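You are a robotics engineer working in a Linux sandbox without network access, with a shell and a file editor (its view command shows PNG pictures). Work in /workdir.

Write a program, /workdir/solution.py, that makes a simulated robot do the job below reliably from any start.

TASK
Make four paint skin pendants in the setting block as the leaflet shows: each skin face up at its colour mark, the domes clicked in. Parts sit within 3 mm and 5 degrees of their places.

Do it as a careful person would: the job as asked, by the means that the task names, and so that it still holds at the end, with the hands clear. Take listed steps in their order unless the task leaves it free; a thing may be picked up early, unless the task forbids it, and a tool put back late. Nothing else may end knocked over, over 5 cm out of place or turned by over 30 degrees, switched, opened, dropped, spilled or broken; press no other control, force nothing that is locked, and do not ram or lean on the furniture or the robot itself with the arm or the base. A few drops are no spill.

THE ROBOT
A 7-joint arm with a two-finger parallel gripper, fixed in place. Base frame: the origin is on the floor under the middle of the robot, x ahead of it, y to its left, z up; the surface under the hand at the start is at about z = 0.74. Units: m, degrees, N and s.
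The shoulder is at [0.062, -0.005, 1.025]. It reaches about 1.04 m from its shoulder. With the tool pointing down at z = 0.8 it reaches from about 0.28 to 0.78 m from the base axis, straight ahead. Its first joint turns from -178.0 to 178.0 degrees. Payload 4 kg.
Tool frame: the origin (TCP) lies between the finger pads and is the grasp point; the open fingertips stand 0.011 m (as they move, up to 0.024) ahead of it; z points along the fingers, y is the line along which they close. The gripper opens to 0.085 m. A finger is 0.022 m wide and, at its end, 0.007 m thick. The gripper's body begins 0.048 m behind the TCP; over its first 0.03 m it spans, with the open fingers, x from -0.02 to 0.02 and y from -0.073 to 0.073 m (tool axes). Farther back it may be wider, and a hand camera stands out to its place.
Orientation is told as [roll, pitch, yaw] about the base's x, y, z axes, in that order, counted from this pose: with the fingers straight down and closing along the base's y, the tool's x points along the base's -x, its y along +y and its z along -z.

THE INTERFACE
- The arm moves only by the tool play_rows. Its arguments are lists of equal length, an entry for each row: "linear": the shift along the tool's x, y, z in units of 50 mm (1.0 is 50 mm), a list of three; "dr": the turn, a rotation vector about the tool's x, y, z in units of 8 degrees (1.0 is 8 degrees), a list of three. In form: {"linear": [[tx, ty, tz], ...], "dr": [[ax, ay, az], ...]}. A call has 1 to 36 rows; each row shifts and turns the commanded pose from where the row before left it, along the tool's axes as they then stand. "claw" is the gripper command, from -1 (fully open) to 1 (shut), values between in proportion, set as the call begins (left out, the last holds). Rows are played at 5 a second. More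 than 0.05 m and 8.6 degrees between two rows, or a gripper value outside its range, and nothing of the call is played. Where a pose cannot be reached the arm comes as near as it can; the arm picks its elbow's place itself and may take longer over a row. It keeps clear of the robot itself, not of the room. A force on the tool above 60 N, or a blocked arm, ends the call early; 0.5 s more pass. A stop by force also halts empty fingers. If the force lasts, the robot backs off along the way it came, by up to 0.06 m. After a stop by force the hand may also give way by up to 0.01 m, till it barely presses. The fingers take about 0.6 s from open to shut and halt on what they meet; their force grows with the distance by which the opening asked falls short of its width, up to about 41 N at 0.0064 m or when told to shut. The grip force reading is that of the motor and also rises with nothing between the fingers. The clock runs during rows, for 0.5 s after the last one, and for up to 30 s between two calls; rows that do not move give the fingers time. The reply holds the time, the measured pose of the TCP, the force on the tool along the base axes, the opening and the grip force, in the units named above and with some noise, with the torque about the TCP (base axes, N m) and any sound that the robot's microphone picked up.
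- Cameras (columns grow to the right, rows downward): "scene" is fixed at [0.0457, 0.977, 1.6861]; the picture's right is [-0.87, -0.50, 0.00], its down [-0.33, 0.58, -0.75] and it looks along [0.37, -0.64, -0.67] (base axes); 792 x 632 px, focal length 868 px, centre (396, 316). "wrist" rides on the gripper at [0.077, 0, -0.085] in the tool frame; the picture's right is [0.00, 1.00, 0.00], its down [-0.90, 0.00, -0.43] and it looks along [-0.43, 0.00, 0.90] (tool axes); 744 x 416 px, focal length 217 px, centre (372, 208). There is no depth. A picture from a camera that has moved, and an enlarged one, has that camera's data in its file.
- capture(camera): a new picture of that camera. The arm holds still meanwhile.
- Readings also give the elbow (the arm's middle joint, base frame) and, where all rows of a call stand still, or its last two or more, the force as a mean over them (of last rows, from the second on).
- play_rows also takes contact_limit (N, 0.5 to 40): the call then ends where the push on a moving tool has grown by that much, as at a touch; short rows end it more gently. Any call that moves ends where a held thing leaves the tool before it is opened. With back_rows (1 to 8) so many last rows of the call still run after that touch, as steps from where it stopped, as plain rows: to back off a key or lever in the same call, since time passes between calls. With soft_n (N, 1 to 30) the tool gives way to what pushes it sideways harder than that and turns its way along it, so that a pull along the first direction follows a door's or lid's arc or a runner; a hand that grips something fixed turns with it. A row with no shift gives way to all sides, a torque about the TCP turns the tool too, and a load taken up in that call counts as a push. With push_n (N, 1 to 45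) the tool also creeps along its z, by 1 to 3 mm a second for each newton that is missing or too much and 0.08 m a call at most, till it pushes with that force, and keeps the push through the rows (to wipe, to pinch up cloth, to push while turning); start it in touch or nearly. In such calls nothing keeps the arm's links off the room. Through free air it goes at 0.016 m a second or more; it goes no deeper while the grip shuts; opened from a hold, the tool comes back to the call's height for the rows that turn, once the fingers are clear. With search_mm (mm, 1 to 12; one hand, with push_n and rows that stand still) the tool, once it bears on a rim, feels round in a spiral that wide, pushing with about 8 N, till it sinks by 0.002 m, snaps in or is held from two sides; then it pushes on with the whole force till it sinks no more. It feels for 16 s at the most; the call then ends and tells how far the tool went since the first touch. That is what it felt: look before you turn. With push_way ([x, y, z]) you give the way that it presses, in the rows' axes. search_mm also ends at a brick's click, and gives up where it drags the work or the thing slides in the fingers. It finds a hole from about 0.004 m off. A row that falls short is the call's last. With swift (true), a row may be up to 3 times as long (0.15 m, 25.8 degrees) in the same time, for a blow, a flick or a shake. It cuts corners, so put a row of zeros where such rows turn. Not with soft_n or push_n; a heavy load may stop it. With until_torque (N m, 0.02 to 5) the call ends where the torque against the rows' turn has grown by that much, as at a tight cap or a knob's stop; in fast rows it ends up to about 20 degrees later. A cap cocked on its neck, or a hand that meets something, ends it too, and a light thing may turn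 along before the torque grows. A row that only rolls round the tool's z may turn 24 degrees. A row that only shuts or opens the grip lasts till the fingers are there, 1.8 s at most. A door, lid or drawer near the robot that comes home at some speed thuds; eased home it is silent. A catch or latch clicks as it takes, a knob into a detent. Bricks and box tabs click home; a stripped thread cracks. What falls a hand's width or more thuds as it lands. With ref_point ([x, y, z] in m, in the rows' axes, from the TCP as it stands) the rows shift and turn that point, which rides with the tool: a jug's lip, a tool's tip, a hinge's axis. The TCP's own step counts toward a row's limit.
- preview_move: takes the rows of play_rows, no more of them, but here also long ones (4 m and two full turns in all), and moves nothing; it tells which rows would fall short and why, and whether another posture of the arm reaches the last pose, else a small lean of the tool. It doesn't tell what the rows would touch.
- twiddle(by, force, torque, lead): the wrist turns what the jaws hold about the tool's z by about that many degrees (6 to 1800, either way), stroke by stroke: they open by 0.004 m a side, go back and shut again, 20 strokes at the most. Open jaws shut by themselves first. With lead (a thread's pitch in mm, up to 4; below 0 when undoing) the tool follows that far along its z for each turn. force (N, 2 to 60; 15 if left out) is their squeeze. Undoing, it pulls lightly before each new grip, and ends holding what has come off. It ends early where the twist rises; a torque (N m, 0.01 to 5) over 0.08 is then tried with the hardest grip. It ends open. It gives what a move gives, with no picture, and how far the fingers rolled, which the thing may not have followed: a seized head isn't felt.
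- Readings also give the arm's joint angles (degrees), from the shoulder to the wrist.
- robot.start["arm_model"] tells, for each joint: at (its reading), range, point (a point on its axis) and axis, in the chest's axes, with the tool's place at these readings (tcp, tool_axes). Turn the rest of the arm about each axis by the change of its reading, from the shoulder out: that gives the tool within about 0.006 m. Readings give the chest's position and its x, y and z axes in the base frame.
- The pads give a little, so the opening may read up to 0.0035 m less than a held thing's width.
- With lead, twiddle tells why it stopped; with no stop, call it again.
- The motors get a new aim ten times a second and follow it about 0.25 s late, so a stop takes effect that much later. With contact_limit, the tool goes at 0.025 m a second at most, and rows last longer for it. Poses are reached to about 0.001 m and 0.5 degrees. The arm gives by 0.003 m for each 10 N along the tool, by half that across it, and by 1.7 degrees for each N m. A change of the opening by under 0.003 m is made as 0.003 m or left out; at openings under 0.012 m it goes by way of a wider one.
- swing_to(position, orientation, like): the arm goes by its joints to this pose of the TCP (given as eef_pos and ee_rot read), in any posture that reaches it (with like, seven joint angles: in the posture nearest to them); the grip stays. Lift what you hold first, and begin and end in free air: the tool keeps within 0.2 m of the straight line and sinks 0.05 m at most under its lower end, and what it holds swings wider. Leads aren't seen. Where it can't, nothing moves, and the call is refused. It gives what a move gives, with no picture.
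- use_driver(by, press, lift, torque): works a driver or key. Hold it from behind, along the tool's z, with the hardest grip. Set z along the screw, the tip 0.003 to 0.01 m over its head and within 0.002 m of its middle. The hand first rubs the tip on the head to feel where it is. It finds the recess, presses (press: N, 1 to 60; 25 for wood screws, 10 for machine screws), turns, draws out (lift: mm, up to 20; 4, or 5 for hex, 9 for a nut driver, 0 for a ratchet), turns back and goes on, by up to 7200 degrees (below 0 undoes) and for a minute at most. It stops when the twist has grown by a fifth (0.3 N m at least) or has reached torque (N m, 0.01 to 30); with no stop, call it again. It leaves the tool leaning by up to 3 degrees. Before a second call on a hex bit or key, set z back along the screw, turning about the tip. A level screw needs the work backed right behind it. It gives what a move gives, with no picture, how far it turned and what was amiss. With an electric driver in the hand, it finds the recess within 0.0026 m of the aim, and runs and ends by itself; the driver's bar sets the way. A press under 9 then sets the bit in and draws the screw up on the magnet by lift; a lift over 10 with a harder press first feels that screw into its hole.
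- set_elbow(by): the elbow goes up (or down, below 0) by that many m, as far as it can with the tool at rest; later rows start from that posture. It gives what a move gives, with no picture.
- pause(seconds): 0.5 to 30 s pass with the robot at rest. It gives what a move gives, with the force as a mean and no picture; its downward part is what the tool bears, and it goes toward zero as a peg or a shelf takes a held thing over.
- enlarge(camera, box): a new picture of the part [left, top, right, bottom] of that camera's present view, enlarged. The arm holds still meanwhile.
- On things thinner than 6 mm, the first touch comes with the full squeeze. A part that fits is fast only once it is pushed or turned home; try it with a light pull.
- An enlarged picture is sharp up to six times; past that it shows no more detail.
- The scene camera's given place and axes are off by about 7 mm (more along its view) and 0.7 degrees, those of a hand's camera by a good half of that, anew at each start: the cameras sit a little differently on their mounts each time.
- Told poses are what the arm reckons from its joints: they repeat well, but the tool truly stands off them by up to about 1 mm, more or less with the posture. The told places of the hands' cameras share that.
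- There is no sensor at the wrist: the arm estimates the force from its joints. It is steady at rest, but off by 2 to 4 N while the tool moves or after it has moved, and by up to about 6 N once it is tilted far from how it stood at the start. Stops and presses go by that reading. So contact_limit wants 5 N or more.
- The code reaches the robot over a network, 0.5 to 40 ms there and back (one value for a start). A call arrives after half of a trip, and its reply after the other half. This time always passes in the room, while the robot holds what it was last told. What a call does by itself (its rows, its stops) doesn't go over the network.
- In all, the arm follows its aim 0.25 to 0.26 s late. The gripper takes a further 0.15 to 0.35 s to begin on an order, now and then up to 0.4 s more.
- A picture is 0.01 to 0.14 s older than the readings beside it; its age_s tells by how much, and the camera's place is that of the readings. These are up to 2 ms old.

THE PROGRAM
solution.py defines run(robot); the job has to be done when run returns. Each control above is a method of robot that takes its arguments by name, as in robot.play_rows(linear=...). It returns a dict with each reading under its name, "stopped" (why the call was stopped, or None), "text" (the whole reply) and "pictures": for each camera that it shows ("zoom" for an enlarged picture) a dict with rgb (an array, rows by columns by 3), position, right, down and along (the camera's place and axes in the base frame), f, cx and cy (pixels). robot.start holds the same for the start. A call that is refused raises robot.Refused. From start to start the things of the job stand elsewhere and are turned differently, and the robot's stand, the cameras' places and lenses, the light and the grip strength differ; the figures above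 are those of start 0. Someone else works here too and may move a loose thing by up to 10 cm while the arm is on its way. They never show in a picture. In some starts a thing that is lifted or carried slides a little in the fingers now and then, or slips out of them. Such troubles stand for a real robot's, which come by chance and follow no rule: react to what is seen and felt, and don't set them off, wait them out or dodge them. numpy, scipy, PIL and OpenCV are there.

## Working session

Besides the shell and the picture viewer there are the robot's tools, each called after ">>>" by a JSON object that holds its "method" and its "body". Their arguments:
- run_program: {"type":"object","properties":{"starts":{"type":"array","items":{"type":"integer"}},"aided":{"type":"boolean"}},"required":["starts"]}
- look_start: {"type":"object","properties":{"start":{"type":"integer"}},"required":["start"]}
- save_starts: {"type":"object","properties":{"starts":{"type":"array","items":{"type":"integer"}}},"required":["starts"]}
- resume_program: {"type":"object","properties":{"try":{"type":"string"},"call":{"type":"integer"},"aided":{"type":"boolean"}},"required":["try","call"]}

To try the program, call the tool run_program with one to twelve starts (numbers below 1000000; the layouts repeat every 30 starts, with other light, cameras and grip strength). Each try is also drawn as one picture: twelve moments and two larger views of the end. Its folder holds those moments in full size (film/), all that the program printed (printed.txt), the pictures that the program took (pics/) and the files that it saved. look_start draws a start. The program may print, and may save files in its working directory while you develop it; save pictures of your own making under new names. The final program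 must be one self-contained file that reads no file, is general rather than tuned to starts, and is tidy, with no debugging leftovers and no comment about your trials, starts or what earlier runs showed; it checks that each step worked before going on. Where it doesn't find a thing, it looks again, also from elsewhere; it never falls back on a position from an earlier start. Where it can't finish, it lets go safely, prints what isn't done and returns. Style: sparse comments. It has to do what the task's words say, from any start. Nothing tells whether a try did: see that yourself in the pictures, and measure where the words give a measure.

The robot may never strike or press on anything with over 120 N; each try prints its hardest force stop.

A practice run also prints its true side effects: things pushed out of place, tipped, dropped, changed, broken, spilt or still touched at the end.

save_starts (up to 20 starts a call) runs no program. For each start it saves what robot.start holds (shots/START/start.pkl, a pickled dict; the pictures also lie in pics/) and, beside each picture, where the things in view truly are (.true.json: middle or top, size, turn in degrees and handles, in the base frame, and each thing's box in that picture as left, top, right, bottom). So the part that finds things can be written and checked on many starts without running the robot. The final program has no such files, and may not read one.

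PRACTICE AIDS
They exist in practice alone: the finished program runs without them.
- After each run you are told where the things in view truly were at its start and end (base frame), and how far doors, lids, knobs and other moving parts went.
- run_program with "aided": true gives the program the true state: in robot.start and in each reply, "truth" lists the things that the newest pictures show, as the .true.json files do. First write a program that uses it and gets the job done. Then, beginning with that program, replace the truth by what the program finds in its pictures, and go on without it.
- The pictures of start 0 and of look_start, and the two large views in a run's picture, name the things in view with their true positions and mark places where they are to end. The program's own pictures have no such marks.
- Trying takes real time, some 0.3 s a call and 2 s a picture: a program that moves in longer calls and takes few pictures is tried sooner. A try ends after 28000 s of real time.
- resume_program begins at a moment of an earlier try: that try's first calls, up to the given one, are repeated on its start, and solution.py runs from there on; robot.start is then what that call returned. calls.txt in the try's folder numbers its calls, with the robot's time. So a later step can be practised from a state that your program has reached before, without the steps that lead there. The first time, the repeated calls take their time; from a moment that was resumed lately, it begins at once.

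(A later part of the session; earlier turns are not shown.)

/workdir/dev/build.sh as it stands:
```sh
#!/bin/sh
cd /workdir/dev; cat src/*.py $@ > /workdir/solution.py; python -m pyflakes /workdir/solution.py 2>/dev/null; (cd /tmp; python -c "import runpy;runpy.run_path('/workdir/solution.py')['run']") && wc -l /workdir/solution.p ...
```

>>> {"method": "run_program", "body": {"starts": [193,204,205,206,207,208,209,210,211,212,213,214], "aided": true}}

```text
start 193: the program ran to its end; ended at 855 s after 730 calls; force stops 0; side effects: none; picture: runs/037_start193/film.png
truly, at the start (base frame, m): setting block middle [0.514, 0.227, 0.753], turned -176.0 degrees; pendant tray middle [0.482, 0.411, 0.751], turned 55.0 degrees; pink paint skin disc middle [0.587, 0.007, 0.76], turned -90.0 degrees; pendant tray middle [0.597, 0.532, 0.754], turned -172.0 degrees; blue paint skin disc middle [0.522, -0.055, 0.76], turned -90.0 degrees; pendant tray middle [0.622, 0.455, 0.754], turned -151.0 degrees; orange paint skin disc middle [0.587, -0.055, 0.76], turned -90.0 degrees; pendant tray middle [0.501, 0.489, 0.754], turned -162.0 degrees; green paint skin disc middle [0.522, 0.007, 0.76], turned -90.0 degrees; clear dome middle [0.515, -0.134, 0.755], turned 43.0 degrees; clear dome middle [0.508, -0.2, 0.755], turned -64.0 degrees; clear dome middle [0.587, -0.118, 0.755], turned -90.0 degrees; clear dome middle [0.591, -0.212, 0.754], turned 68.0 degrees; paint skin board middle [0.557, -0.083, 0.749], turned -90.0 degrees; pair of blue shorts middle [0.833, -0.233, 0.773], its own corners (two of the hem, then the upper outer ends) [[0.879, -0.244, 0.741], [0.87, -0.114, 0.741], [0.766, -0.115, 0.746], [0.74, -0.263, 0.742]], the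 middle of its top edge [0.813, -0.158, 0.741], 18% lying open
truly, at the end (base frame, m): setting block middle [0.514, 0.227, 0.753], turned -176.0 degrees; pendant tray middle [0.603, 0.221, 0.769], turned -177.0 degrees; pendant tray middle [0.428, 0.208, 0.769], turned -176.0 degrees; pendant tray middle [0.545, 0.218, 0.769], turned -177.0 degrees; pendant tray middle [0.487, 0.213, 0.769], turned -176.0 degrees; clear dome middle [0.545, 0.222, 0.776], turned 152.0 degrees; clear dome middle [0.487, 0.217, 0.776], turned 53.0 degrees; clear dome middle [0.603, 0.226, 0.776], turned 19.0 degrees; clear dome middle [0.428, 0.212, 0.776], turned -169.0 degrees; pendant tray board middle [0.564, 0.439, 0.744], turned -88.0 degrees; pendant leaflet middle [0.777, 0.184, 0.873], turned -90.0 degrees; paint skin board middle [0.557, -0.083, 0.749], turned -90.0 degrees
855 end, 730 calls, real 447 s

start 204: the program ran to its end; ended at 891 s after 770 calls; force stops 0; side effects: none; picture: runs/037_start204/film.png
truly, at the start (base frame, m): setting block middle [0.546, 0.307, 0.753], turned 164.0 degrees; pendant tray middle [0.536, 0.445, 0.754], turned -70.0 degrees; pink paint skin disc middle [0.592, 0.057, 0.76], turned -93.0 degrees; pendant tray middle [0.519, 0.53, 0.754], turned -90.0 degrees; blue paint skin disc middle [0.523, -0.001, 0.76], turned -93.0 degrees; pendant tray middle [0.496, 0.594, 0.753], turned 115.0 degrees; orange paint skin disc middle [0.588, -0.005, 0.76], turned -93.0 degrees; pendant tray middle [0.599, 0.553, 0.754], turned 156.0 degrees; green paint skin disc middle [0.527, 0.061, 0.76], turned -93.0 degrees; clear dome middle [0.479, -0.047, 0.753], turned 156.0 degrees; clear dome middle [0.475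, -0.12, 0.754], turned 100.0 degrees; clear dome middle [0.617, -0.064, 0.755], turned -61.0 degrees; clear dome middle [0.628, -0.162, 0.753], turned 16.0 degrees; pendant tray board middle [0.557, 0.497, 0.744], turned -90.0 degrees
truly, at the end (base frame, m): setting block middle [0.546, 0.307, 0.753], turned 164.0 degrees; pendant tray middle [0.627, 0.271, 0.769], turned 164.0 degrees; pendant tray middle [0.572, 0.288, 0.769], turned 164.0 degrees; pendant tray middle [0.46, 0.321, 0.769], turned 164.0 degrees; pendant tray middle [0.516, 0.304, 0.769], turned 164.0 degrees; clear dome middle [0.573, 0.292, 0.776], turned -37.0 degrees; clear dome middle [0.517, 0.308, 0.776], turned -89.0 degrees; clear dome middle [0.629, 0.275, 0.776], turned 20.0 degrees; clear dome middle [0.461, 0.325, 0.776], turned 17.0 degrees; pendant tray board middle [0.557, 0.497, 0.744], turned -90.0 degrees; paint skin board middle [0.557, -0.031, 0.749], turned -93.0 degrees; pendant leaflet middle [0.84, 0.201, 0.873], turned -80.0 degrees
891 end, 770 calls, real 480 s

start 205: the program ran to its end; ended at 801 s after 711 calls; force stops 0; side effects: none; picture: runs/037_start205/film.png
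truly, at the start (base frame, m): setting block middle [0.54, 0.25, 0.753], turned -66.0 degrees; pendant tray middle [0.534, 0.426, 0.754], turned -173.0 degrees; pink paint skin disc middle [0.565, 0.052, 0.76], turned -86.0 degrees; pendant tray middle [0.623, 0.603, 0.754], turned -31.0 degrees; blue paint skin disc middle [0.505, -0.015, 0.76], turned -86.0 degrees; pendant tray middle [0.625, 0.453, 0.754], turned 70.0 degrees; orange paint skin disc middle [0.57, -0.01, 0.76], turned -86.0 degrees; pendant tray middle [0.546, 0.527, 0.754], turned 4.0 degrees; green paint skin disc middle [0.5, 0.047, 0.76], turned -86.0 degrees; clear dome middle [0.509, -0.077, 0.755], turned -86.0 degrees; clear dome middle [0.514, -0.138, 0.755], turned -86.0 degrees; clear dome middle [0.622, -0.069, 0.753], turned -177.0 degrees; clear dome middle [0.574, -0.158, 0.755], turned -169.0 degrees; paint skin board middle [0.542, -0.04, 0.749], turned -86.0 degrees
truly, at the end (base frame, m): setting block middle [0.541, 0.251, 0.753], turned -66.0 degrees; pendant tray middle [0.518, 0.336, 0.769], turned -64.0 degrees; pendant tray middle [0.588, 0.177, 0.769], turned -66.0 degrees; pendant tray middle [0.541, 0.283, 0.769], turned -66.0 degrees; pendant tray middle [0.564, 0.23, 0.769], turned -66.0 degrees; clear dome middle [0.514, 0.334, 0.776], turned -55.0 degrees; clear dome middle [0.56, 0.228, 0.776], turned -46.0 degrees; clear dome middle [0.537, 0.281, 0.776], turned -129.0 degrees; clear dome middle [0.584, 0.175, 0.776], turned -130.0 degrees; paint skin board middle [0.541, -0.04, 0.749], turned -86.0 degrees; pendant leaflet middle [0.815, 0.198, 0.873], turned -87.0 degrees; pendant tray board middle [0.573, 0.504, 0.744], turned -85.0 degrees
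801 end, 711 calls, real 452 s

start 206: the program ran to its end; ended at 872 s after 760 calls; force stops 0; side effects: none; picture: runs/037_start206/film.png
truly, at the start (base frame, m): setting block middle [0.408, -0.461, 0.753], turned 140.0 degrees; pendant tray middle [0.557, -0.206, 0.754], turned 34.0 degrees; pink paint skin disc middle [0.311, -0.581, 0.76], turned -130.0 degrees; pendant tray middle [0.701, -0.247, 0.752], turned -75.0 degrees; blue paint skin disc middle [0.221, -0.587, 0.76], turned -130.0 degrees; pendant tray middle [0.624, -0.29, 0.754], turned -94.0 degrees; orange paint skin disc middle [0.271, -0.629, 0.76], turned -130.0 degrees; pendant tray middle [0.596, -0.149, 0.752], turned 18.0 degrees; green paint skin disc middle [0.261, -0.539, 0.76], turned -130.0 degrees; clear dome middle [0.134, -0.625, 0.754], turned -77.0 degrees; clear dome middle [0.118, -0.705, 0.754], turned -6.0 degrees; clear dome middle [0.195, -0.663, 0.755], turned -62.0 degrees; clear dome middle [0.167, -0.748, 0.753], turned 143.0 degrees; paint skin board middle [0.23, -0.631, 0.749], turned -130.0 degrees; pendant tray board middle [0.594, -0.268, 0.744], turned -124.0 degrees
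truly, at the end (base frame, m): setting block middle [0.408, -0.461, 0.753], turned 140.0 degrees; pendant tray middle [0.422, -0.49, 0.769], turned 139.0 degrees; pendant tray middle [0.334, -0.415, 0.769], turned 139.0 degrees; pendant tray middle [0.467, -0.528, 0.769], turned 139.0 degrees; pendant tray middle [0.378, -0.453, 0.769], turned 139.0 degrees; clear dome middle [0.425, -0.487, 0.776], turned 31.0 degrees; clear dome middle [0.381, -0.45, 0.776], turned -54.0 degrees; clear dome middle [0.47, -0.525, 0.776], turned -118.0 degrees; clear dome middle [0.337, -0.412, 0.776], turned 77.0 degrees; paint skin board middle [0.23, -0.631, 0.749], turned -130.0 degrees; pendant tray board middle [0.594, -0.268, 0.744], turned -124.0 degrees; pendant leaflet middle [0.645, -0.596, 0.873], turned -141.0 degrees
308 Pendant 3, tray: a tray slipped from the fingers.
872 end, 760 calls, real 455 s

start 207: the program ran to its end; ended at 808 s after 699 calls; force stops 0; side effects: none; picture: runs/037_start207/film.png
truly, at the start (base frame, m): setting block middle [0.518, 0.142, 0.753], turned 20.0 degrees; pendant tray middle [0.563, 0.323, 0.754], turned -145.0 degrees; pink paint skin disc middle [0.587, -0.093, 0.76], turned -90.0 degrees; pendant tray middle [0.472, 0.382, 0.754], turned 81.0 degrees; blue paint skin disc middle [0.522, -0.155, 0.76], turned -90.0 degrees; pendant tray middle [0.636, 0.423, 0.745], turned -91.0 degrees; orange paint skin disc middle [0.587, -0.155, 0.76], turned -90.0 degrees; pendant tray middle [0.511, 0.292, 0.754], turned 19.0 degrees; green paint skin disc middle [0.522, -0.093, 0.76], turned -90.0 degrees; clear dome middle [0.478, -0.223, 0.752], turned 34.0 degrees; clear dome middle [0.522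, -0.279, 0.755], turned -90.0 degrees; clear dome middle [0.634, -0.2, 0.754], turned 82.0 degrees; clear dome middle [0.581, -0.314, 0.753], turned 18.0 degrees; paint skin board middle [0.557, -0.183, 0.749], turned -90.0 degrees
truly, at the end (base frame, m): setting block middle [0.518, 0.142, 0.753], turned 20.0 degrees; pendant tray middle [0.488, 0.144, 0.769], turned 20.0 degrees; pendant tray middle [0.542, 0.165, 0.769], turned 21.0 degrees; pendant tray middle [0.597, 0.185, 0.769], turned 20.0 degrees; pendant tray middle [0.433, 0.125, 0.769], turned 21.0 degrees; green paint skin disc middle [0.599, 0.181, 0.768], turned 29.0 degrees; clear dome middle [0.435, 0.121, 0.776], turned 154.0 degrees; clear dome middle [0.544, 0.161, 0.776], turned -129.0 degrees; clear dome middle [0.489, 0.14, 0.776], turned -38.0 degrees; clear dome middle [0.598, 0.181, 0.776], turned -10.0 degrees; pendant tray board middle [0.543, 0.359, 0.744], turned -77.0 degrees; paint skin board middle [0.557, -0.183, 0.749], turned -90.0 degrees; pendant leaflet middle [0.837, 0.073, 0.873], turned -90.0 degrees
808 end, 699 calls, real 424 s

start 208: the program ran to its end; ended at 895 s after 772 calls; force stops 0; side effects: none; picture: runs/037_start208/film.png
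truly, at the start (base frame, m): setting block middle [0.614, 0.092, 0.753], turned 9.0 degrees; pendant tray middle [0.548, 0.333, 0.754], turned 7.0 degrees; pink paint skin disc middle [0.637, -0.043, 0.76], turned -90.0 degrees; pendant tray middle [0.585, 0.412, 0.754], turned -6.0 degrees; blue paint skin disc middle [0.572, -0.105, 0.76], turned -90.0 degrees; pendant tray middle [0.641, 0.382, 0.754], turned -120.0 degrees; orange paint skin disc middle [0.637, -0.105, 0.76], turned -90.0 degrees; pendant tray middle [0.685, 0.47, 0.754], turned 5.0 degrees; green paint skin disc middle [0.572, -0.043, 0.76], turned -90.0 degrees; clear dome middle [0.572, -0.168, 0.755], turned -90.0 degrees; clear dome middle [0.591, -0.223, 0.755], turned 20.0 degrees; clear dome middle [0.62, -0.15, 0.755], turned 14.0 degrees; clear dome middle [0.684, -0.243, 0.753], turned -101.0 degrees; paint skin board middle [0.607, -0.133, 0.749], turned -90.0 degrees
truly, at the end (base frame, m): setting block middle [0.614, 0.092, 0.753], turned 9.0 degrees; pendant tray middle [0.527, 0.091, 0.769], turned 10.0 degrees; pendant tray middle [0.642, 0.109, 0.769], turned 10.0 degrees; pendant tray middle [0.584, 0.1, 0.769], turned 10.0 degrees; pendant tray middle [0.698, 0.119, 0.769], turned 10.0 degrees; clear dome middle [0.585, 0.096, 0.776], turned 24.0 degrees; clear dome middle [0.643, 0.105, 0.776], turned -4.0 degrees; clear dome middle [0.528, 0.087, 0.776], turned 128.0 degrees; clear dome middle [0.699, 0.115, 0.776], turned -172.0 degrees; paint skin board middle [0.607, -0.133, 0.749], turned -90.0 degrees; pendant leaflet middle [0.887, 0.192, 0.873], turned -93.0 degrees; pendant tray board middle [0.609, 0.398, 0.744], turned -104.0 degrees
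661 Pendant 3, dome: a dome slipped from the fingers.
727 Pendant 4, dome: a dome slipped from the fingers.
895 end, 772 calls, real 471 s

start 209: the program ran to its end; ended at 892 s after 772 calls; force stops 0; side effects: none; picture: runs/037_start209/film.png
truly, at the start (base frame, m): setting block middle [0.62, 0.146, 0.753], turned 82.0 degrees; pendant tray middle [0.617, 0.348, 0.754], turned -78.0 degrees; pink paint skin disc middle [0.687, -0.043, 0.76], turned -90.0 degrees; pendant tray middle [0.601, 0.424, 0.754], turned -78.0 degrees; blue paint skin disc middle [0.622, -0.105, 0.76], turned -90.0 degrees; pendant tray middle [0.641, 0.504, 0.751], turned 46.0 degrees; orange paint skin disc middle [0.687, -0.105, 0.76], turned -90.0 degrees; pendant tray middle [0.714, 0.397, 0.754], turned -169.0 degrees; green paint skin disc middle [0.622, -0.043, 0.76], turned -90.0 degrees; clear dome middle [0.622, -0.168, 0.755], turned -90.0 degrees; clear dome middle [0.651, -0.219, 0.755], turned -117.0 degrees; clear dome middle [0.687, -0.168, 0.755], turned -90.0 degrees; clear dome middle [0.728, -0.225, 0.755], turned -130.0 degrees
truly, at the end (base frame, m): setting block middle [0.62, 0.146, 0.753], turned 82.0 degrees; pendant tray middle [0.595, 0.062, 0.769], turned 80.0 degrees; pendant tray middle [0.603, 0.12, 0.769], turned 81.0 degrees; pendant tray middle [0.622, 0.235, 0.769], turned 82.0 degrees; pendant tray middle [0.612, 0.177, 0.769], turned 82.0 degrees; clear dome middle [0.599, 0.061, 0.776], turned -84.0 degrees; clear dome middle [0.617, 0.177, 0.776], turned -113.0 degrees; clear dome middle [0.607, 0.119, 0.776], turned -84.0 degrees; clear dome middle [0.626, 0.234, 0.776], turned -124.0 degrees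; paint skin board middle [0.657, -0.133, 0.749], turned -90.0 degrees; pendant tray board middle [0.645, 0.4, 0.744], turned -78.0 degrees; pendant leaflet middle [0.892, 0.213, 0.873], turned -78.0 degrees
276 Pendant 2, tray: a tray slipped from the fingers.
294 Pendant 2, tray: a tray is no longer where it was.
761 Pendant 3, dome: a dome slipped from the fingers.
892 end, 772 calls, real 472 s

start 210: the program ran to its end; ended at 840 s after 717 calls; force stops 0; side effects: none; picture: runs/037_start210/film.png
truly, at the start (base frame, m): setting block middle [0.618, 0.243, 0.753], turned -179.0 degrees; pendant tray middle [0.531, 0.358, 0.752], turned -64.0 degrees; pink paint skin disc middle [0.626, 0.014, 0.76], turned -87.0 degrees; pendant tray middle [0.672, 0.351, 0.754], turned 156.0 degrees; blue paint skin disc middle [0.564, -0.051, 0.76], turned -87.0 degrees; pendant tray middle [0.658, 0.441, 0.754], turned -149.0 degrees; orange paint skin disc middle [0.629, -0.048, 0.76], turned -87.0 degrees; pendant tray middle [0.614, 0.533, 0.751], turned -108.0 degrees; green paint skin disc middle [0.561, 0.011, 0.76], turned -87.0 degrees; clear dome middle [0.567, -0.114, 0.755], turned -87.0 degrees; clear dome middle [0.593, -0.209, 0.753], turned 169.0 degrees; clear dome middle [0.632, -0.111, 0.755], turned -87.0 degrees; clear dome middle [0.682, -0.127, 0.753], turned 104.0 degrees; pendant tray board middle [0.608, 0.429, 0.744], turned -89.0 degrees
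truly, at the end (base frame, m): setting block middle [0.618, 0.243, 0.753], turned -179.0 degrees; pendant tray middle [0.706, 0.233, 0.769], turned -179.0 degrees; pendant tray middle [0.648, 0.232, 0.769], turned -179.0 degrees; pendant tray middle [0.59, 0.23, 0.769], turned -179.0 degrees; pendant tray middle [0.532, 0.228, 0.769], turned -179.0 degrees; green paint skin disc middle [0.533, 0.232, 0.768], turned 2.0 degrees; clear dome middle [0.648, 0.236, 0.776], turned 19.0 degrees; clear dome middle [0.532, 0.233, 0.776], turned 152.0 degrees; clear dome middle [0.706, 0.237, 0.776], turned 12.0 degrees; clear dome middle [0.59, 0.235, 0.776], turned 121.0 degrees; pendant tray board middle [0.608, 0.429, 0.744], turned -89.0 degrees; paint skin board middle [0.6, -0.077, 0.749], turned -87.0 degrees; pendant leaflet middle [0.877, 0.133, 0.873], turned -91.0 degrees
840 end, 717 calls, real 452 s

start 211: the program ran to its end; ended at 834 s after 732 calls; force stops 0; side effects: none; picture: runs/037_start211/film.png
truly, at the start (base frame, m): setting block middle [0.611, 0.188, 0.753], turned -98.0 degrees; pendant tray middle [0.638, 0.367, 0.751], turned -174.0 degrees; pink paint skin disc middle [0.587, 0.007, 0.76], turned -90.0 degrees; pendant tray middle [0.555, 0.494, 0.754], turned -78.0 degrees; blue paint skin disc middle [0.522, -0.055, 0.76], turned -90.0 degrees; pendant tray middle [0.626, 0.546, 0.752], turned 126.0 degrees; orange paint skin disc middle [0.587, -0.055, 0.76], turned -90.0 degrees; pendant tray middle [0.537, 0.427, 0.754], turned 76.0 degrees; green paint skin disc middle [0.522, 0.007, 0.76], turned -90.0 degrees; clear dome middle [0.487, -0.118, 0.755], turned 18.0 degrees; clear dome middle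 [0.485, -0.202, 0.755], turned 102.0 degrees; clear dome middle [0.587, -0.118, 0.755], turned -90.0 degrees; clear dome middle [0.622, -0.165, 0.755], turned -179.0 degrees; paint skin board middle [0.557, -0.083, 0.749], turned -90.0 degrees; pair of blue shorts middle [0.833, -0.233, 0.773], its own corners (two of the hem, then the upper outer ends) [[0.879, -0.244, 0.741], [0.87, -0.114, 0.741], [0.766, -0.115, 0.746], [0.74, -0.263, 0.742]], the middle of its top edge [0.813, -0.158, 0.741], 18% lying open
truly, at the end (base frame, m): setting block middle [0.611, 0.188, 0.753], turned -98.0 degrees; pendant tray middle [0.637, 0.273, 0.769], turned -99.0 degrees; pendant tray middle [0.62, 0.158, 0.769], turned -99.0 degrees; pendant tray middle [0.612, 0.101, 0.769], turned -98.0 degrees; pendant tray middle [0.629, 0.215, 0.769], turned -99.0 degrees; clear dome middle [0.625, 0.216, 0.776], turned 25.0 degrees; clear dome middle [0.607, 0.102, 0.776], turned 116.0 degrees; clear dome middle [0.633, 0.274, 0.776], turned -84.0 degrees; clear dome middle [0.616, 0.158, 0.776], turned -172.0 degrees; paint skin board middle [0.557, -0.083, 0.749], turned -90.0 degrees; pendant leaflet middle [0.848, 0.176, 0.873], turned -95.0 degrees; pendant tray board middle [0.557, 0.447, 0.744], turned -90.0 degrees
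288 Pendant 2, tray: a tray slipped from the fingers.
834 end, 732 calls, real 458 s

start 212: the program ran to its end; ended at 856 s after 750 calls; force stops 0; side effects: none; picture: runs/037_start212/film.png
truly, at the start (base frame, m): setting block middle [0.637, 0.199, 0.753], turned 109.0 degrees; pendant tray middle [0.605, 0.549, 0.754], turned -167.0 degrees; pink paint skin disc middle [0.62, 0.01, 0.76], turned -89.0 degrees; pendant tray middle [0.595, 0.459, 0.754], turned 30.0 degrees; blue paint skin disc middle [0.556, -0.054, 0.76], turned -89.0 degrees; pendant tray middle [0.67, 0.477, 0.754], turned -149.0 degrees; orange paint skin disc middle [0.621, -0.052, 0.76], turned -89.0 degrees; pendant tray middle [0.596, 0.38, 0.754], turned -63.0 degrees; green paint skin disc middle [0.555, 0.008, 0.76], turned -89.0 degrees; clear dome middle [0.57, -0.104, 0.755], turned -177.0 degrees; clear dome middle [0.559, -0.178, 0.755], turned -89.0 degrees; clear dome middle [0.623, -0.115, 0.755], turned -89.0 degrees; clear dome middle [0.677, -0.186, 0.752], turned 133.0 degrees; paint skin board middle [0.592, -0.081, 0.749], turned -89.0 degrees
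truly, at the end (base frame, m): setting block middle [0.637, 0.199, 0.753], turned 109.0 degrees; pendant tray middle [0.599, 0.278, 0.769], turned 108.0 degrees; pendant tray middle [0.635, 0.169, 0.769], turned 109.0 degrees; pendant tray middle [0.616, 0.223, 0.769], turned 108.0 degrees; pendant tray middle [0.654, 0.113, 0.769], turned 109.0 degrees; clear dome middle [0.639, 0.17, 0.776], turned -151.0 degrees; clear dome middle [0.62, 0.224, 0.776], turned -47.0 degrees; clear dome middle [0.658, 0.115, 0.776], turned -61.0 degrees; clear dome middle [0.603, 0.28, 0.776], turned -172.0 degrees; paint skin board middle [0.592, -0.081, 0.749], turned -89.0 degrees; pendant tray board middle [0.623, 0.459, 0.744], turned -85.0 degrees; pendant leaflet middle [0.901, 0.199, 0.873], turned -93.0 degrees
648 Pendant 1, click: the dome did not click.
856 end, 750 calls, real 458 s

start 213: the program ran to its end; ended at 872 s after 739 calls; force stops 0; side effects: none; picture: runs/037_start213/film.png
truly, at the start (base frame, m): setting block middle [0.552, 0.174, 0.753], turned 8.0 degrees; pendant tray middle [0.494, 0.422, 0.754], turned -27.0 degrees; pink paint skin disc middle [0.587, 0.007, 0.76], turned -90.0 degrees; pendant tray middle [0.602, 0.552, 0.751], turned -16.0 degrees; blue paint skin disc middle [0.522, -0.055, 0.76], turned -90.0 degrees; pendant tray middle [0.634, 0.365, 0.752], turned -144.0 degrees; orange paint skin disc middle [0.587, -0.055, 0.76], turned -90.0 degrees; pendant tray middle [0.562, 0.471, 0.754], turned -82.0 degrees; green paint skin disc middle [0.522, 0.007, 0.76], turned -90.0 degrees; clear dome middle [0.496, -0.12, 0.755], turned 23.0 degrees; clear dome middle [0.522, -0.199, 0.755], turned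 119.0 degrees; clear dome middle [0.566, -0.114, 0.755], turned -177.0 degrees; clear dome middle [0.615, -0.214, 0.753], turned -177.0 degrees; paint skin board middle [0.557, -0.083, 0.749], turned -90.0 degrees
truly, at the end (base frame, m): setting block middle [0.552, 0.174, 0.753], turned 7.0 degrees; pendant tray middle [0.522, 0.183, 0.769], turned 8.0 degrees; pendant tray middle [0.637, 0.199, 0.769], turned 8.0 degrees; pendant tray middle [0.465, 0.175, 0.769], turned 9.0 degrees; pendant tray middle [0.58, 0.19, 0.769], turned 8.0 degrees; clear dome middle [0.465, 0.171, 0.776], turned 135.0 degrees; clear dome middle [0.581, 0.186, 0.776], turned -121.0 degrees; clear dome middle [0.522, 0.179, 0.776], turned -64.0 degrees; clear dome middle [0.637, 0.194, 0.776], turned -163.0 degrees; paint skin board middle [0.557, -0.083, 0.749], turned -90.0 degrees; pendant tray board middle [0.557, 0.447, 0.744], turned -90.0 degrees; pendant leaflet middle [0.843, 0.261, 0.873], turned -87.0 degrees
258 Pendant 1, tray: a tray slipped from the fingers.
276 Pendant 1, tray: a tray is no longer where it was.
872 end, 739 calls, real 453 s

start 214: the program ran to its end; ended at 763 s after 676 calls; force stops 0; side effects: none; picture: runs/037_start214/film.png
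truly, at the start (base frame, m): setting block middle [0.571, 0.148, 0.753], turned -38.0 degrees; pendant tray middle [0.513, 0.374, 0.754], turned -176.0 degrees; pink paint skin disc middle [0.571, -0.04, 0.76], turned -88.0 degrees; pendant tray middle [0.556, 0.477, 0.754], turned 89.0 degrees; blue paint skin disc middle [0.508, -0.105, 0.76], turned -88.0 degrees; pendant tray middle [0.595, 0.336, 0.754], turned -94.0 degrees; orange paint skin disc middle [0.573, -0.102, 0.76], turned -88.0 degrees; pendant tray middle [0.621, 0.481, 0.752], turned 13.0 degrees; green paint skin disc middle [0.506, -0.043, 0.76], turned -88.0 degrees; clear dome middle [0.544, -0.177, 0.755], turned 68.0 degrees; clear dome middle [0.486, -0.265, 0.753], turned 179.0 degrees; clear dome middle [0.603, -0.182, 0.755], turned -7.0 degrees; clear dome middle [0.6, -0.234, 0.755], turned -37.0 degrees; paint skin board middle [0.544, -0.131, 0.749], turned -88.0 degrees; pendant leaflet middle [0.818, 0.105, 0.873], turned -92.0 degrees
truly, at the end (base frame, m): setting block middle [0.571, 0.149, 0.753], turned -38.0 degrees; pendant tray middle [0.557, 0.177, 0.769], turned -40.0 degrees; pendant tray middle [0.603, 0.141, 0.769], turned -38.0 degrees; pendant tray middle [0.512, 0.213, 0.769], turned -38.0 degrees; pendant tray middle [0.648, 0.105, 0.769], turned -38.0 degrees; clear dome middle [0.509, 0.21, 0.776], turned 141.0 degrees; clear dome middle [0.645, 0.102, 0.776], turned -54.0 degrees; clear dome middle [0.555, 0.174, 0.776], turned 60.0 degrees; clear dome middle [0.6, 0.138, 0.776], turned 37.0 degrees; paint skin board middle [0.544, -0.131, 0.749], turned -88.0 degrees; pendant tray board middle [0.565, 0.383, 0.744], turned -94.0 degrees; pendant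 leaflet middle [0.818, 0.105, 0.873], turned -92.0 degrees
763 end, 676 calls, real 422 s
```

```bash
cd /workdir/dev; grep -h read_marks ../runs/037_*/trace.txt | cut -c1-120; python summ.py 037 | cut -c1-210 | grep -v "    J \["; n=$(grep "did not click" ../runs/037_start212/trace.txt | awk '{print substr($2,2)}'); awk -v A=$((n-45)) -v B=$((n+25)) '{n=substr($2,2)+0; if(n>=A&&n<=B) print}' ../runs/037_start212/trace.txt | grep -v "  check_held" | cut -c1-170
```

```text
  68.8 #60 read_marks hues [ -40.6 -147.8   22.4  141.1] sat [42.9 54.8 57.2 41.6]
  46.6 #45 read_marks hues [ -37.4 -148.8   24.2  135.9] sat [41.7 52.2 57.2 40.9]
  45.1 #45 read_marks hues [ -43.9 -145.5   21.2  144.4] sat [45.6 56.  56.7 39.3]
  44.8 #45 read_marks hues [ -36.3 -148.5   23.4  137.2] sat [40.7 52.4 58.2 39.8]
  69.3 #60 read_marks hues [ -33.8 -147.5   21.7  134.1] sat [44.6 52.  60.3 37.2]
  46.3 #45 read_marks hues [ -40.  -147.1   22.4  140.4] sat [45.1 55.5 57.2 38.2]
  50.4 #48 read_marks hues [ -42.7 -148.1   23.5  142.3] sat [43.2 55.1 55.7 39.7]
  44.9 #45 read_marks hues [ -32.3 -147.4   21.4  132.3] sat [44.8 49.6 59.2 37.8]
  53.9 #51 read_marks hues [ -33.7 -148.4   22.9  133.8] sat [43.9 51.5 60.5 40.5]
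  53.8 #51 read_marks hues [ -41.3 -148.4   23.8  137.3] sat [38.6 51.6 54.9 38.7]
  70.5 #60 read_marks hues [ -37.6 -148.3   23.   135.2] sat [44.5 54.3 58.9 37.5]
  52.4 #51 read_marks hues [ -34.8 -149.1   22.9  132.9] sat [44.3 53.6 60.4 38.7]
037_start193 picks 15 aside 3 ident 15 (0 none) min id 0.48 0.86 pick 0.59 0.90 bring 0.69 0.89 rev 0.68 0.83 loop 0.9 snaps 4 err 1.6 retouch [] askew 0 noblock 0
    moved {} leaflet clear 35 @241 fence err -1 mm 1 deg [' 12 spots, boards [[144.0, 192.0], [148.0, 252.0]]']
037_start204 picks 17 aside 5 ident 17 (0 none) min id 0.46 0.89 pick 0.55 0.80 bring 0.67 0.87 rev 0.68 0.80 loop 0.5 snaps 4 err 2.1 retouch ['#398x2', '#434x2', '#503x2'] askew 0 noblock 0
    moved {} leaflet clear 44 @184 fence err -11 mm -2 deg [' 12 spots, boards [[142.0, 190.0], [142.0, 252.0]]']
     #423 swung skin 0.40/0.56 d[-0.1 -0.1  0.8] t3
037_start205 picks 15 aside 3 ident 15 (0 none) min id 0.52 0.90 pick 0.56 0.88 bring 0.68 0.91 rev 0.74 0.80 loop 2.4 snaps 4 err 1.5 retouch [] askew 0 noblock 0
    moved {} leaflet clear 38 @220 fence err -4 mm 0 deg [' 12 spots, boards [[144.0, 190.0], [150.0, 254.0]]']
037_start206 picks 16 aside 3 ident 17 (1 none) min id 0.55 0.89 pick 0.67 0.86 bring 0.70 0.91 rev 0.71 0.85 loop 0.7 snaps 4 err 1.3 retouch [] askew 0 noblock 0
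    moved {} leaflet clear 29 @409 fence err -2 mm 0 deg [' 12 spots, boards [[190.0, 148.0], [252.0, 148.0]]']
      308.5 #280 >>> Pendant 3, tray: a tray slipped from the fingers.
037_start207 picks 14 aside 2 ident 14 (0 none) min id 0.48 0.92 pick 0.54 0.86 bring 0.57 0.90 rev 0.68 0.86 loop 1.0 snaps 4 err 2.5 retouch ['#395x2'] askew 0 noblock 0
    moved {} leaflet clear 43 @511 fence err -2 mm -0 deg [' 12 spots, boards [[146.0, 196.0], [148.0, 252.0]]']
     #603 swung dome 0.24/0.48 d[-2.5 -0.7  0.6] t10
037_start208 picks 16 aside 4 ident 17 (0 none) min id 0.43 0.85 pick 0.52 0.82 bring 0.65 0.88 rev 0.65 0.82 loop 1.1 snaps 4 err 1.4 retouch ['#377x2', '#479x2'] askew 0 noblock 0
    moved {} leaflet clear 42 @698 fence err -3 mm -0 deg [' 12 spots, boards [[190.0, 146.0], [256.0, 146.0]]']
     #674 swung dome 0.17/0.44 d[-7.7 -1.3  4.7] t41
      661.4 #568 >>> Pendant 3, dome: a dome slipped from the fingers.
      727.3 #625 >>> Pendant 4, dome: a dome slipped from the fingers.
      778.5 #664 turn_over True dome-back [ 717.3 -277.9  742.9] tilt 0.0 sc 0.49 sh 0.88 
037_start209 picks 17 aside 2 ident 18 (1 none) min id 0.50 0.92 pick 0.07 0.30 bring 0.64 0.86 rev 0.67 0.85 loop 1.4 snaps 4 err 1.9 retouch [] askew 0 noblock 0
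    moved {} leaflet clear 33 @320 fence err -5 mm -0 deg [' 13 spots, boards [[144.0, 190.0], [252.0, 148.0]]']
      276.2 #244 >>> Pendant 2, tray: a tray slipped from the fingers.
      293.8 #261 >>> Pendant 2, tray: a tray is no longer where it was.
      761.0 #644 >>> Pendant 3, dome: a dome slipped from the fingers.
037_start210 picks 15 aside 3 ident 15 (0 none) min id 0.48 0.86 pick 0.56 0.77 bring 0.67 0.88 rev 0.70 0.82 loop 0.7 snaps 4 err 1.4 retouch ['#398x2'] askew 0 noblock 0
    moved {} leaflet clear 31 @584 fence err -3 mm -0 deg [' 12 spots, boards [[144.0, 194.0], [148.0, 252.0]]']
037_start211 picks 15 aside 2 ident 16 (1 none) min id 0.51 0.88 pick 0.60 0.93 bring 0.74 0.88 rev 0.71 0.85 loop 0.8 snaps 4 err 1.5 retouch ['#536x2'] askew 0 noblock 0
    moved {} leaflet clear 31 @561 fence err -3 mm 1 deg [' 13 spots, boards [[190.0, 146.0], [148.0, 254.0]]']
     #464 swung skin 0.50/0.69 d[-0.3  0.1 -0.2] t2
      287.8 #265 >>> Pendant 2, tray: a tray slipped from the fingers.
037_start212 picks 15 aside 3 ident 15 (0 none) min id 0.48 0.90 pick 0.56 0.81 bring 0.63 0.86 rev 0.66 0.78 loop 0.4 snaps 4 err 1.7 retouch ['#408x2', '#444x2'] askew 0 noblock 0
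    moved {} leaflet clear 66 @193 fence err -7 mm 1 deg [' 12 spots, boards [[144.0, 188.0], [148.0, 252.0]]']
     #341 swung tray 0.42/0.60 d[-0.  -0.1 -0.4] t3
     #397 swung skin 0.42/0.60 d[-0.  -0.   0.2] t2
     #433 swung skin 0.36/0.59 d[-0.9 -0.   0.4] t3
     #502 swung skin 0.36/0.59 d[-0.2 -0.1  0.1] t3
     #540 sunk dome 0.19/0.52 d[ 0.1 -0.   3.3] t0
      648.5 #564 >>> Pendant 1, click: the dome did not click.
037_start213 picks 16 aside 2 ident 16 (0 none) min id 0.50 0.89 pick 0.06 0.21 bring 0.68 0.92 rev 0.70 0.84 loop 1.3 snaps 4 err 2.1 retouch [] askew 0 noblock 0
    moved {} leaflet clear 40 @194 fence err -2 mm 0 deg [' 12 spots, boards [[142.0, 186.0], [144.0, 254.0]]']
     #384 swung tray 0.50/0.68 d[ 0.1  0.1 -0.8] t2
     #445 swung skin 0.26/0.59 d[-0.3  0.1 -1.1] t2
      257.9 #221 >>> Pendant 1, tray: a tray slipped from the fingers.
      275.9 #238 >>> Pendant 1, tray: a tray is no longer where it was.
037_start214 picks 13 aside 1 ident 13 (0 none) min id 0.47 0.88 pick 0.58 0.83 bring 0.70 0.93 rev 0.70 0.85 loop 1.4 snaps 4 err 0.9 retouch ['#449x2'] askew 0 noblock 0
    moved {} leaflet clear 26 @340 fence err -3 mm 1 deg [' 12 spots, boards [[188.0, 146.0], [150.0, 252.0]]']
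 601.7 #525   review tray [601.3 279.2 762.4] tilt 0.3 sc 0.79 sh 0.91  d [ 0.9  0.6 -0. ] dt 0.3
 601.7 #525   review tray [601.2 279.2 762.4] tilt 1.2 sc 0.80 sh 0.94  d [ 0.8  0.5 -0. ] dt 1.2
 601.7 #525 review loop -0.4
 601.7 #525 askew None
 601.7 #525 take_step =========== 3 [2, 2, 2, 2]
 601.7 #525 plan_grip dome lean 0 slant 0 spin 3 h 3.4
 607.6 #529   grip dome [ 621.7 -114.5  747.3] tilt 0.0 sc 0.79 sh 0.94  d [ 0.4 -0.3 -0. ] dt 0.0
 614.6 #535 check_held base [-0.4 -0.1 27. ] axis [-0.4  0.3] gap 30.1 
 619.0 #538 see_block True nest 0 [656.3 114.4 762. ] yaw 108.6
 619.0 #539   bring tray [655.4 114.1 762.5] tilt 0.9 sc 0.63 sh 0.88  d [-0.8 -0.3  0.4] dt 0.9
 619.0 #540 check_held base [-0.3 -0.1 30.3] axis [-0.2  0.3] gap 29.5 
 619.0 #540 bring seat [655.4 114.1 768.5]
 625.4 #542    ! stopped in row 22:  [656.5 114.6 799.7] [-0.2, 0.8, 2.5] 0.0295
 626.4 #543 let_go at [656.1 114.5 769.4] spin 7 lean 0.5
 628.9 #545 take_step =========== 0 [3, 2, 2, 2]
 635.3 #549    ! stopped in row 13:  [656.3 114.5 807.1] [-1.0, -0.6, 2.4] 0.0
 640.6 #555 see_block True nest 0 [655.6 114.4 762.2] yaw 108.6
 648.5 #564   review tray [655.6 114.4 762.4] tilt 0.1 sc 0.66 sh 0.85  d [-0.1  0.1  0.2] dt 0.1
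 648.5 #564 review loop 0.2
 648.5 #564 askew None
 648.5 #564 >>> Pendant 1, click: the dome did not click.
 648.5 #564 take_step =========== 0 [3, 2, 2, 2]
 656.9 #568    ! stopped in row 13:  [655.7 114.9 807.2] [-1.1, -1.9, 2.3] 0.0
 662.0 #575    !  ['heard: snap'] [656.4 115.1 805.5] [-6.3, -3.8, 20.8] 0.0
 664.0 #577 take_step =========== 0 [4, 2, 2, 2]
 664.0 #577 plan_grip dome lean 0 slant 0 spin 3 h 3.4
 668.3 #581   grip dome [ 568.3 -103.9  747.6] tilt 0.1 sc 0.77 sh 0.96  d [ 0.3 -0.3  0. ] dt 0.1
 675.1 #587 check_held base [-0.1  0.1 26.7] axis [ 0.2 -0.2] gap 30.1 
```

```bash
cd /workdir/dev; rm -rf src_v26; cp -r src src_v26; ./build.sh; md5sum ../solution.py; awk 'length>120' ../solution.py | wc -l; grep -nE "truth|open\(|imwrite|pickle|trace\.txt" ../solution.py; ls ../runs/035_start194 ../runs/035_start194/film
```

```text
1611 /workdir/solution.py
dc7e83e036e06bc3aaedb8a742ddb7d2  ../solution.py
0
../runs/035_start194:
calls.txt
film
film.png
pics
printed.txt
solution.py

../runs/035_start194/film:
00_0s.png
01_35s.png
02_73s.png
03_99s.png
04_138s.png
05_203s.png
06_280s.png
07_388s.png
08_539s.png
09_631s.png
10_746s.png
11_845s.png
```

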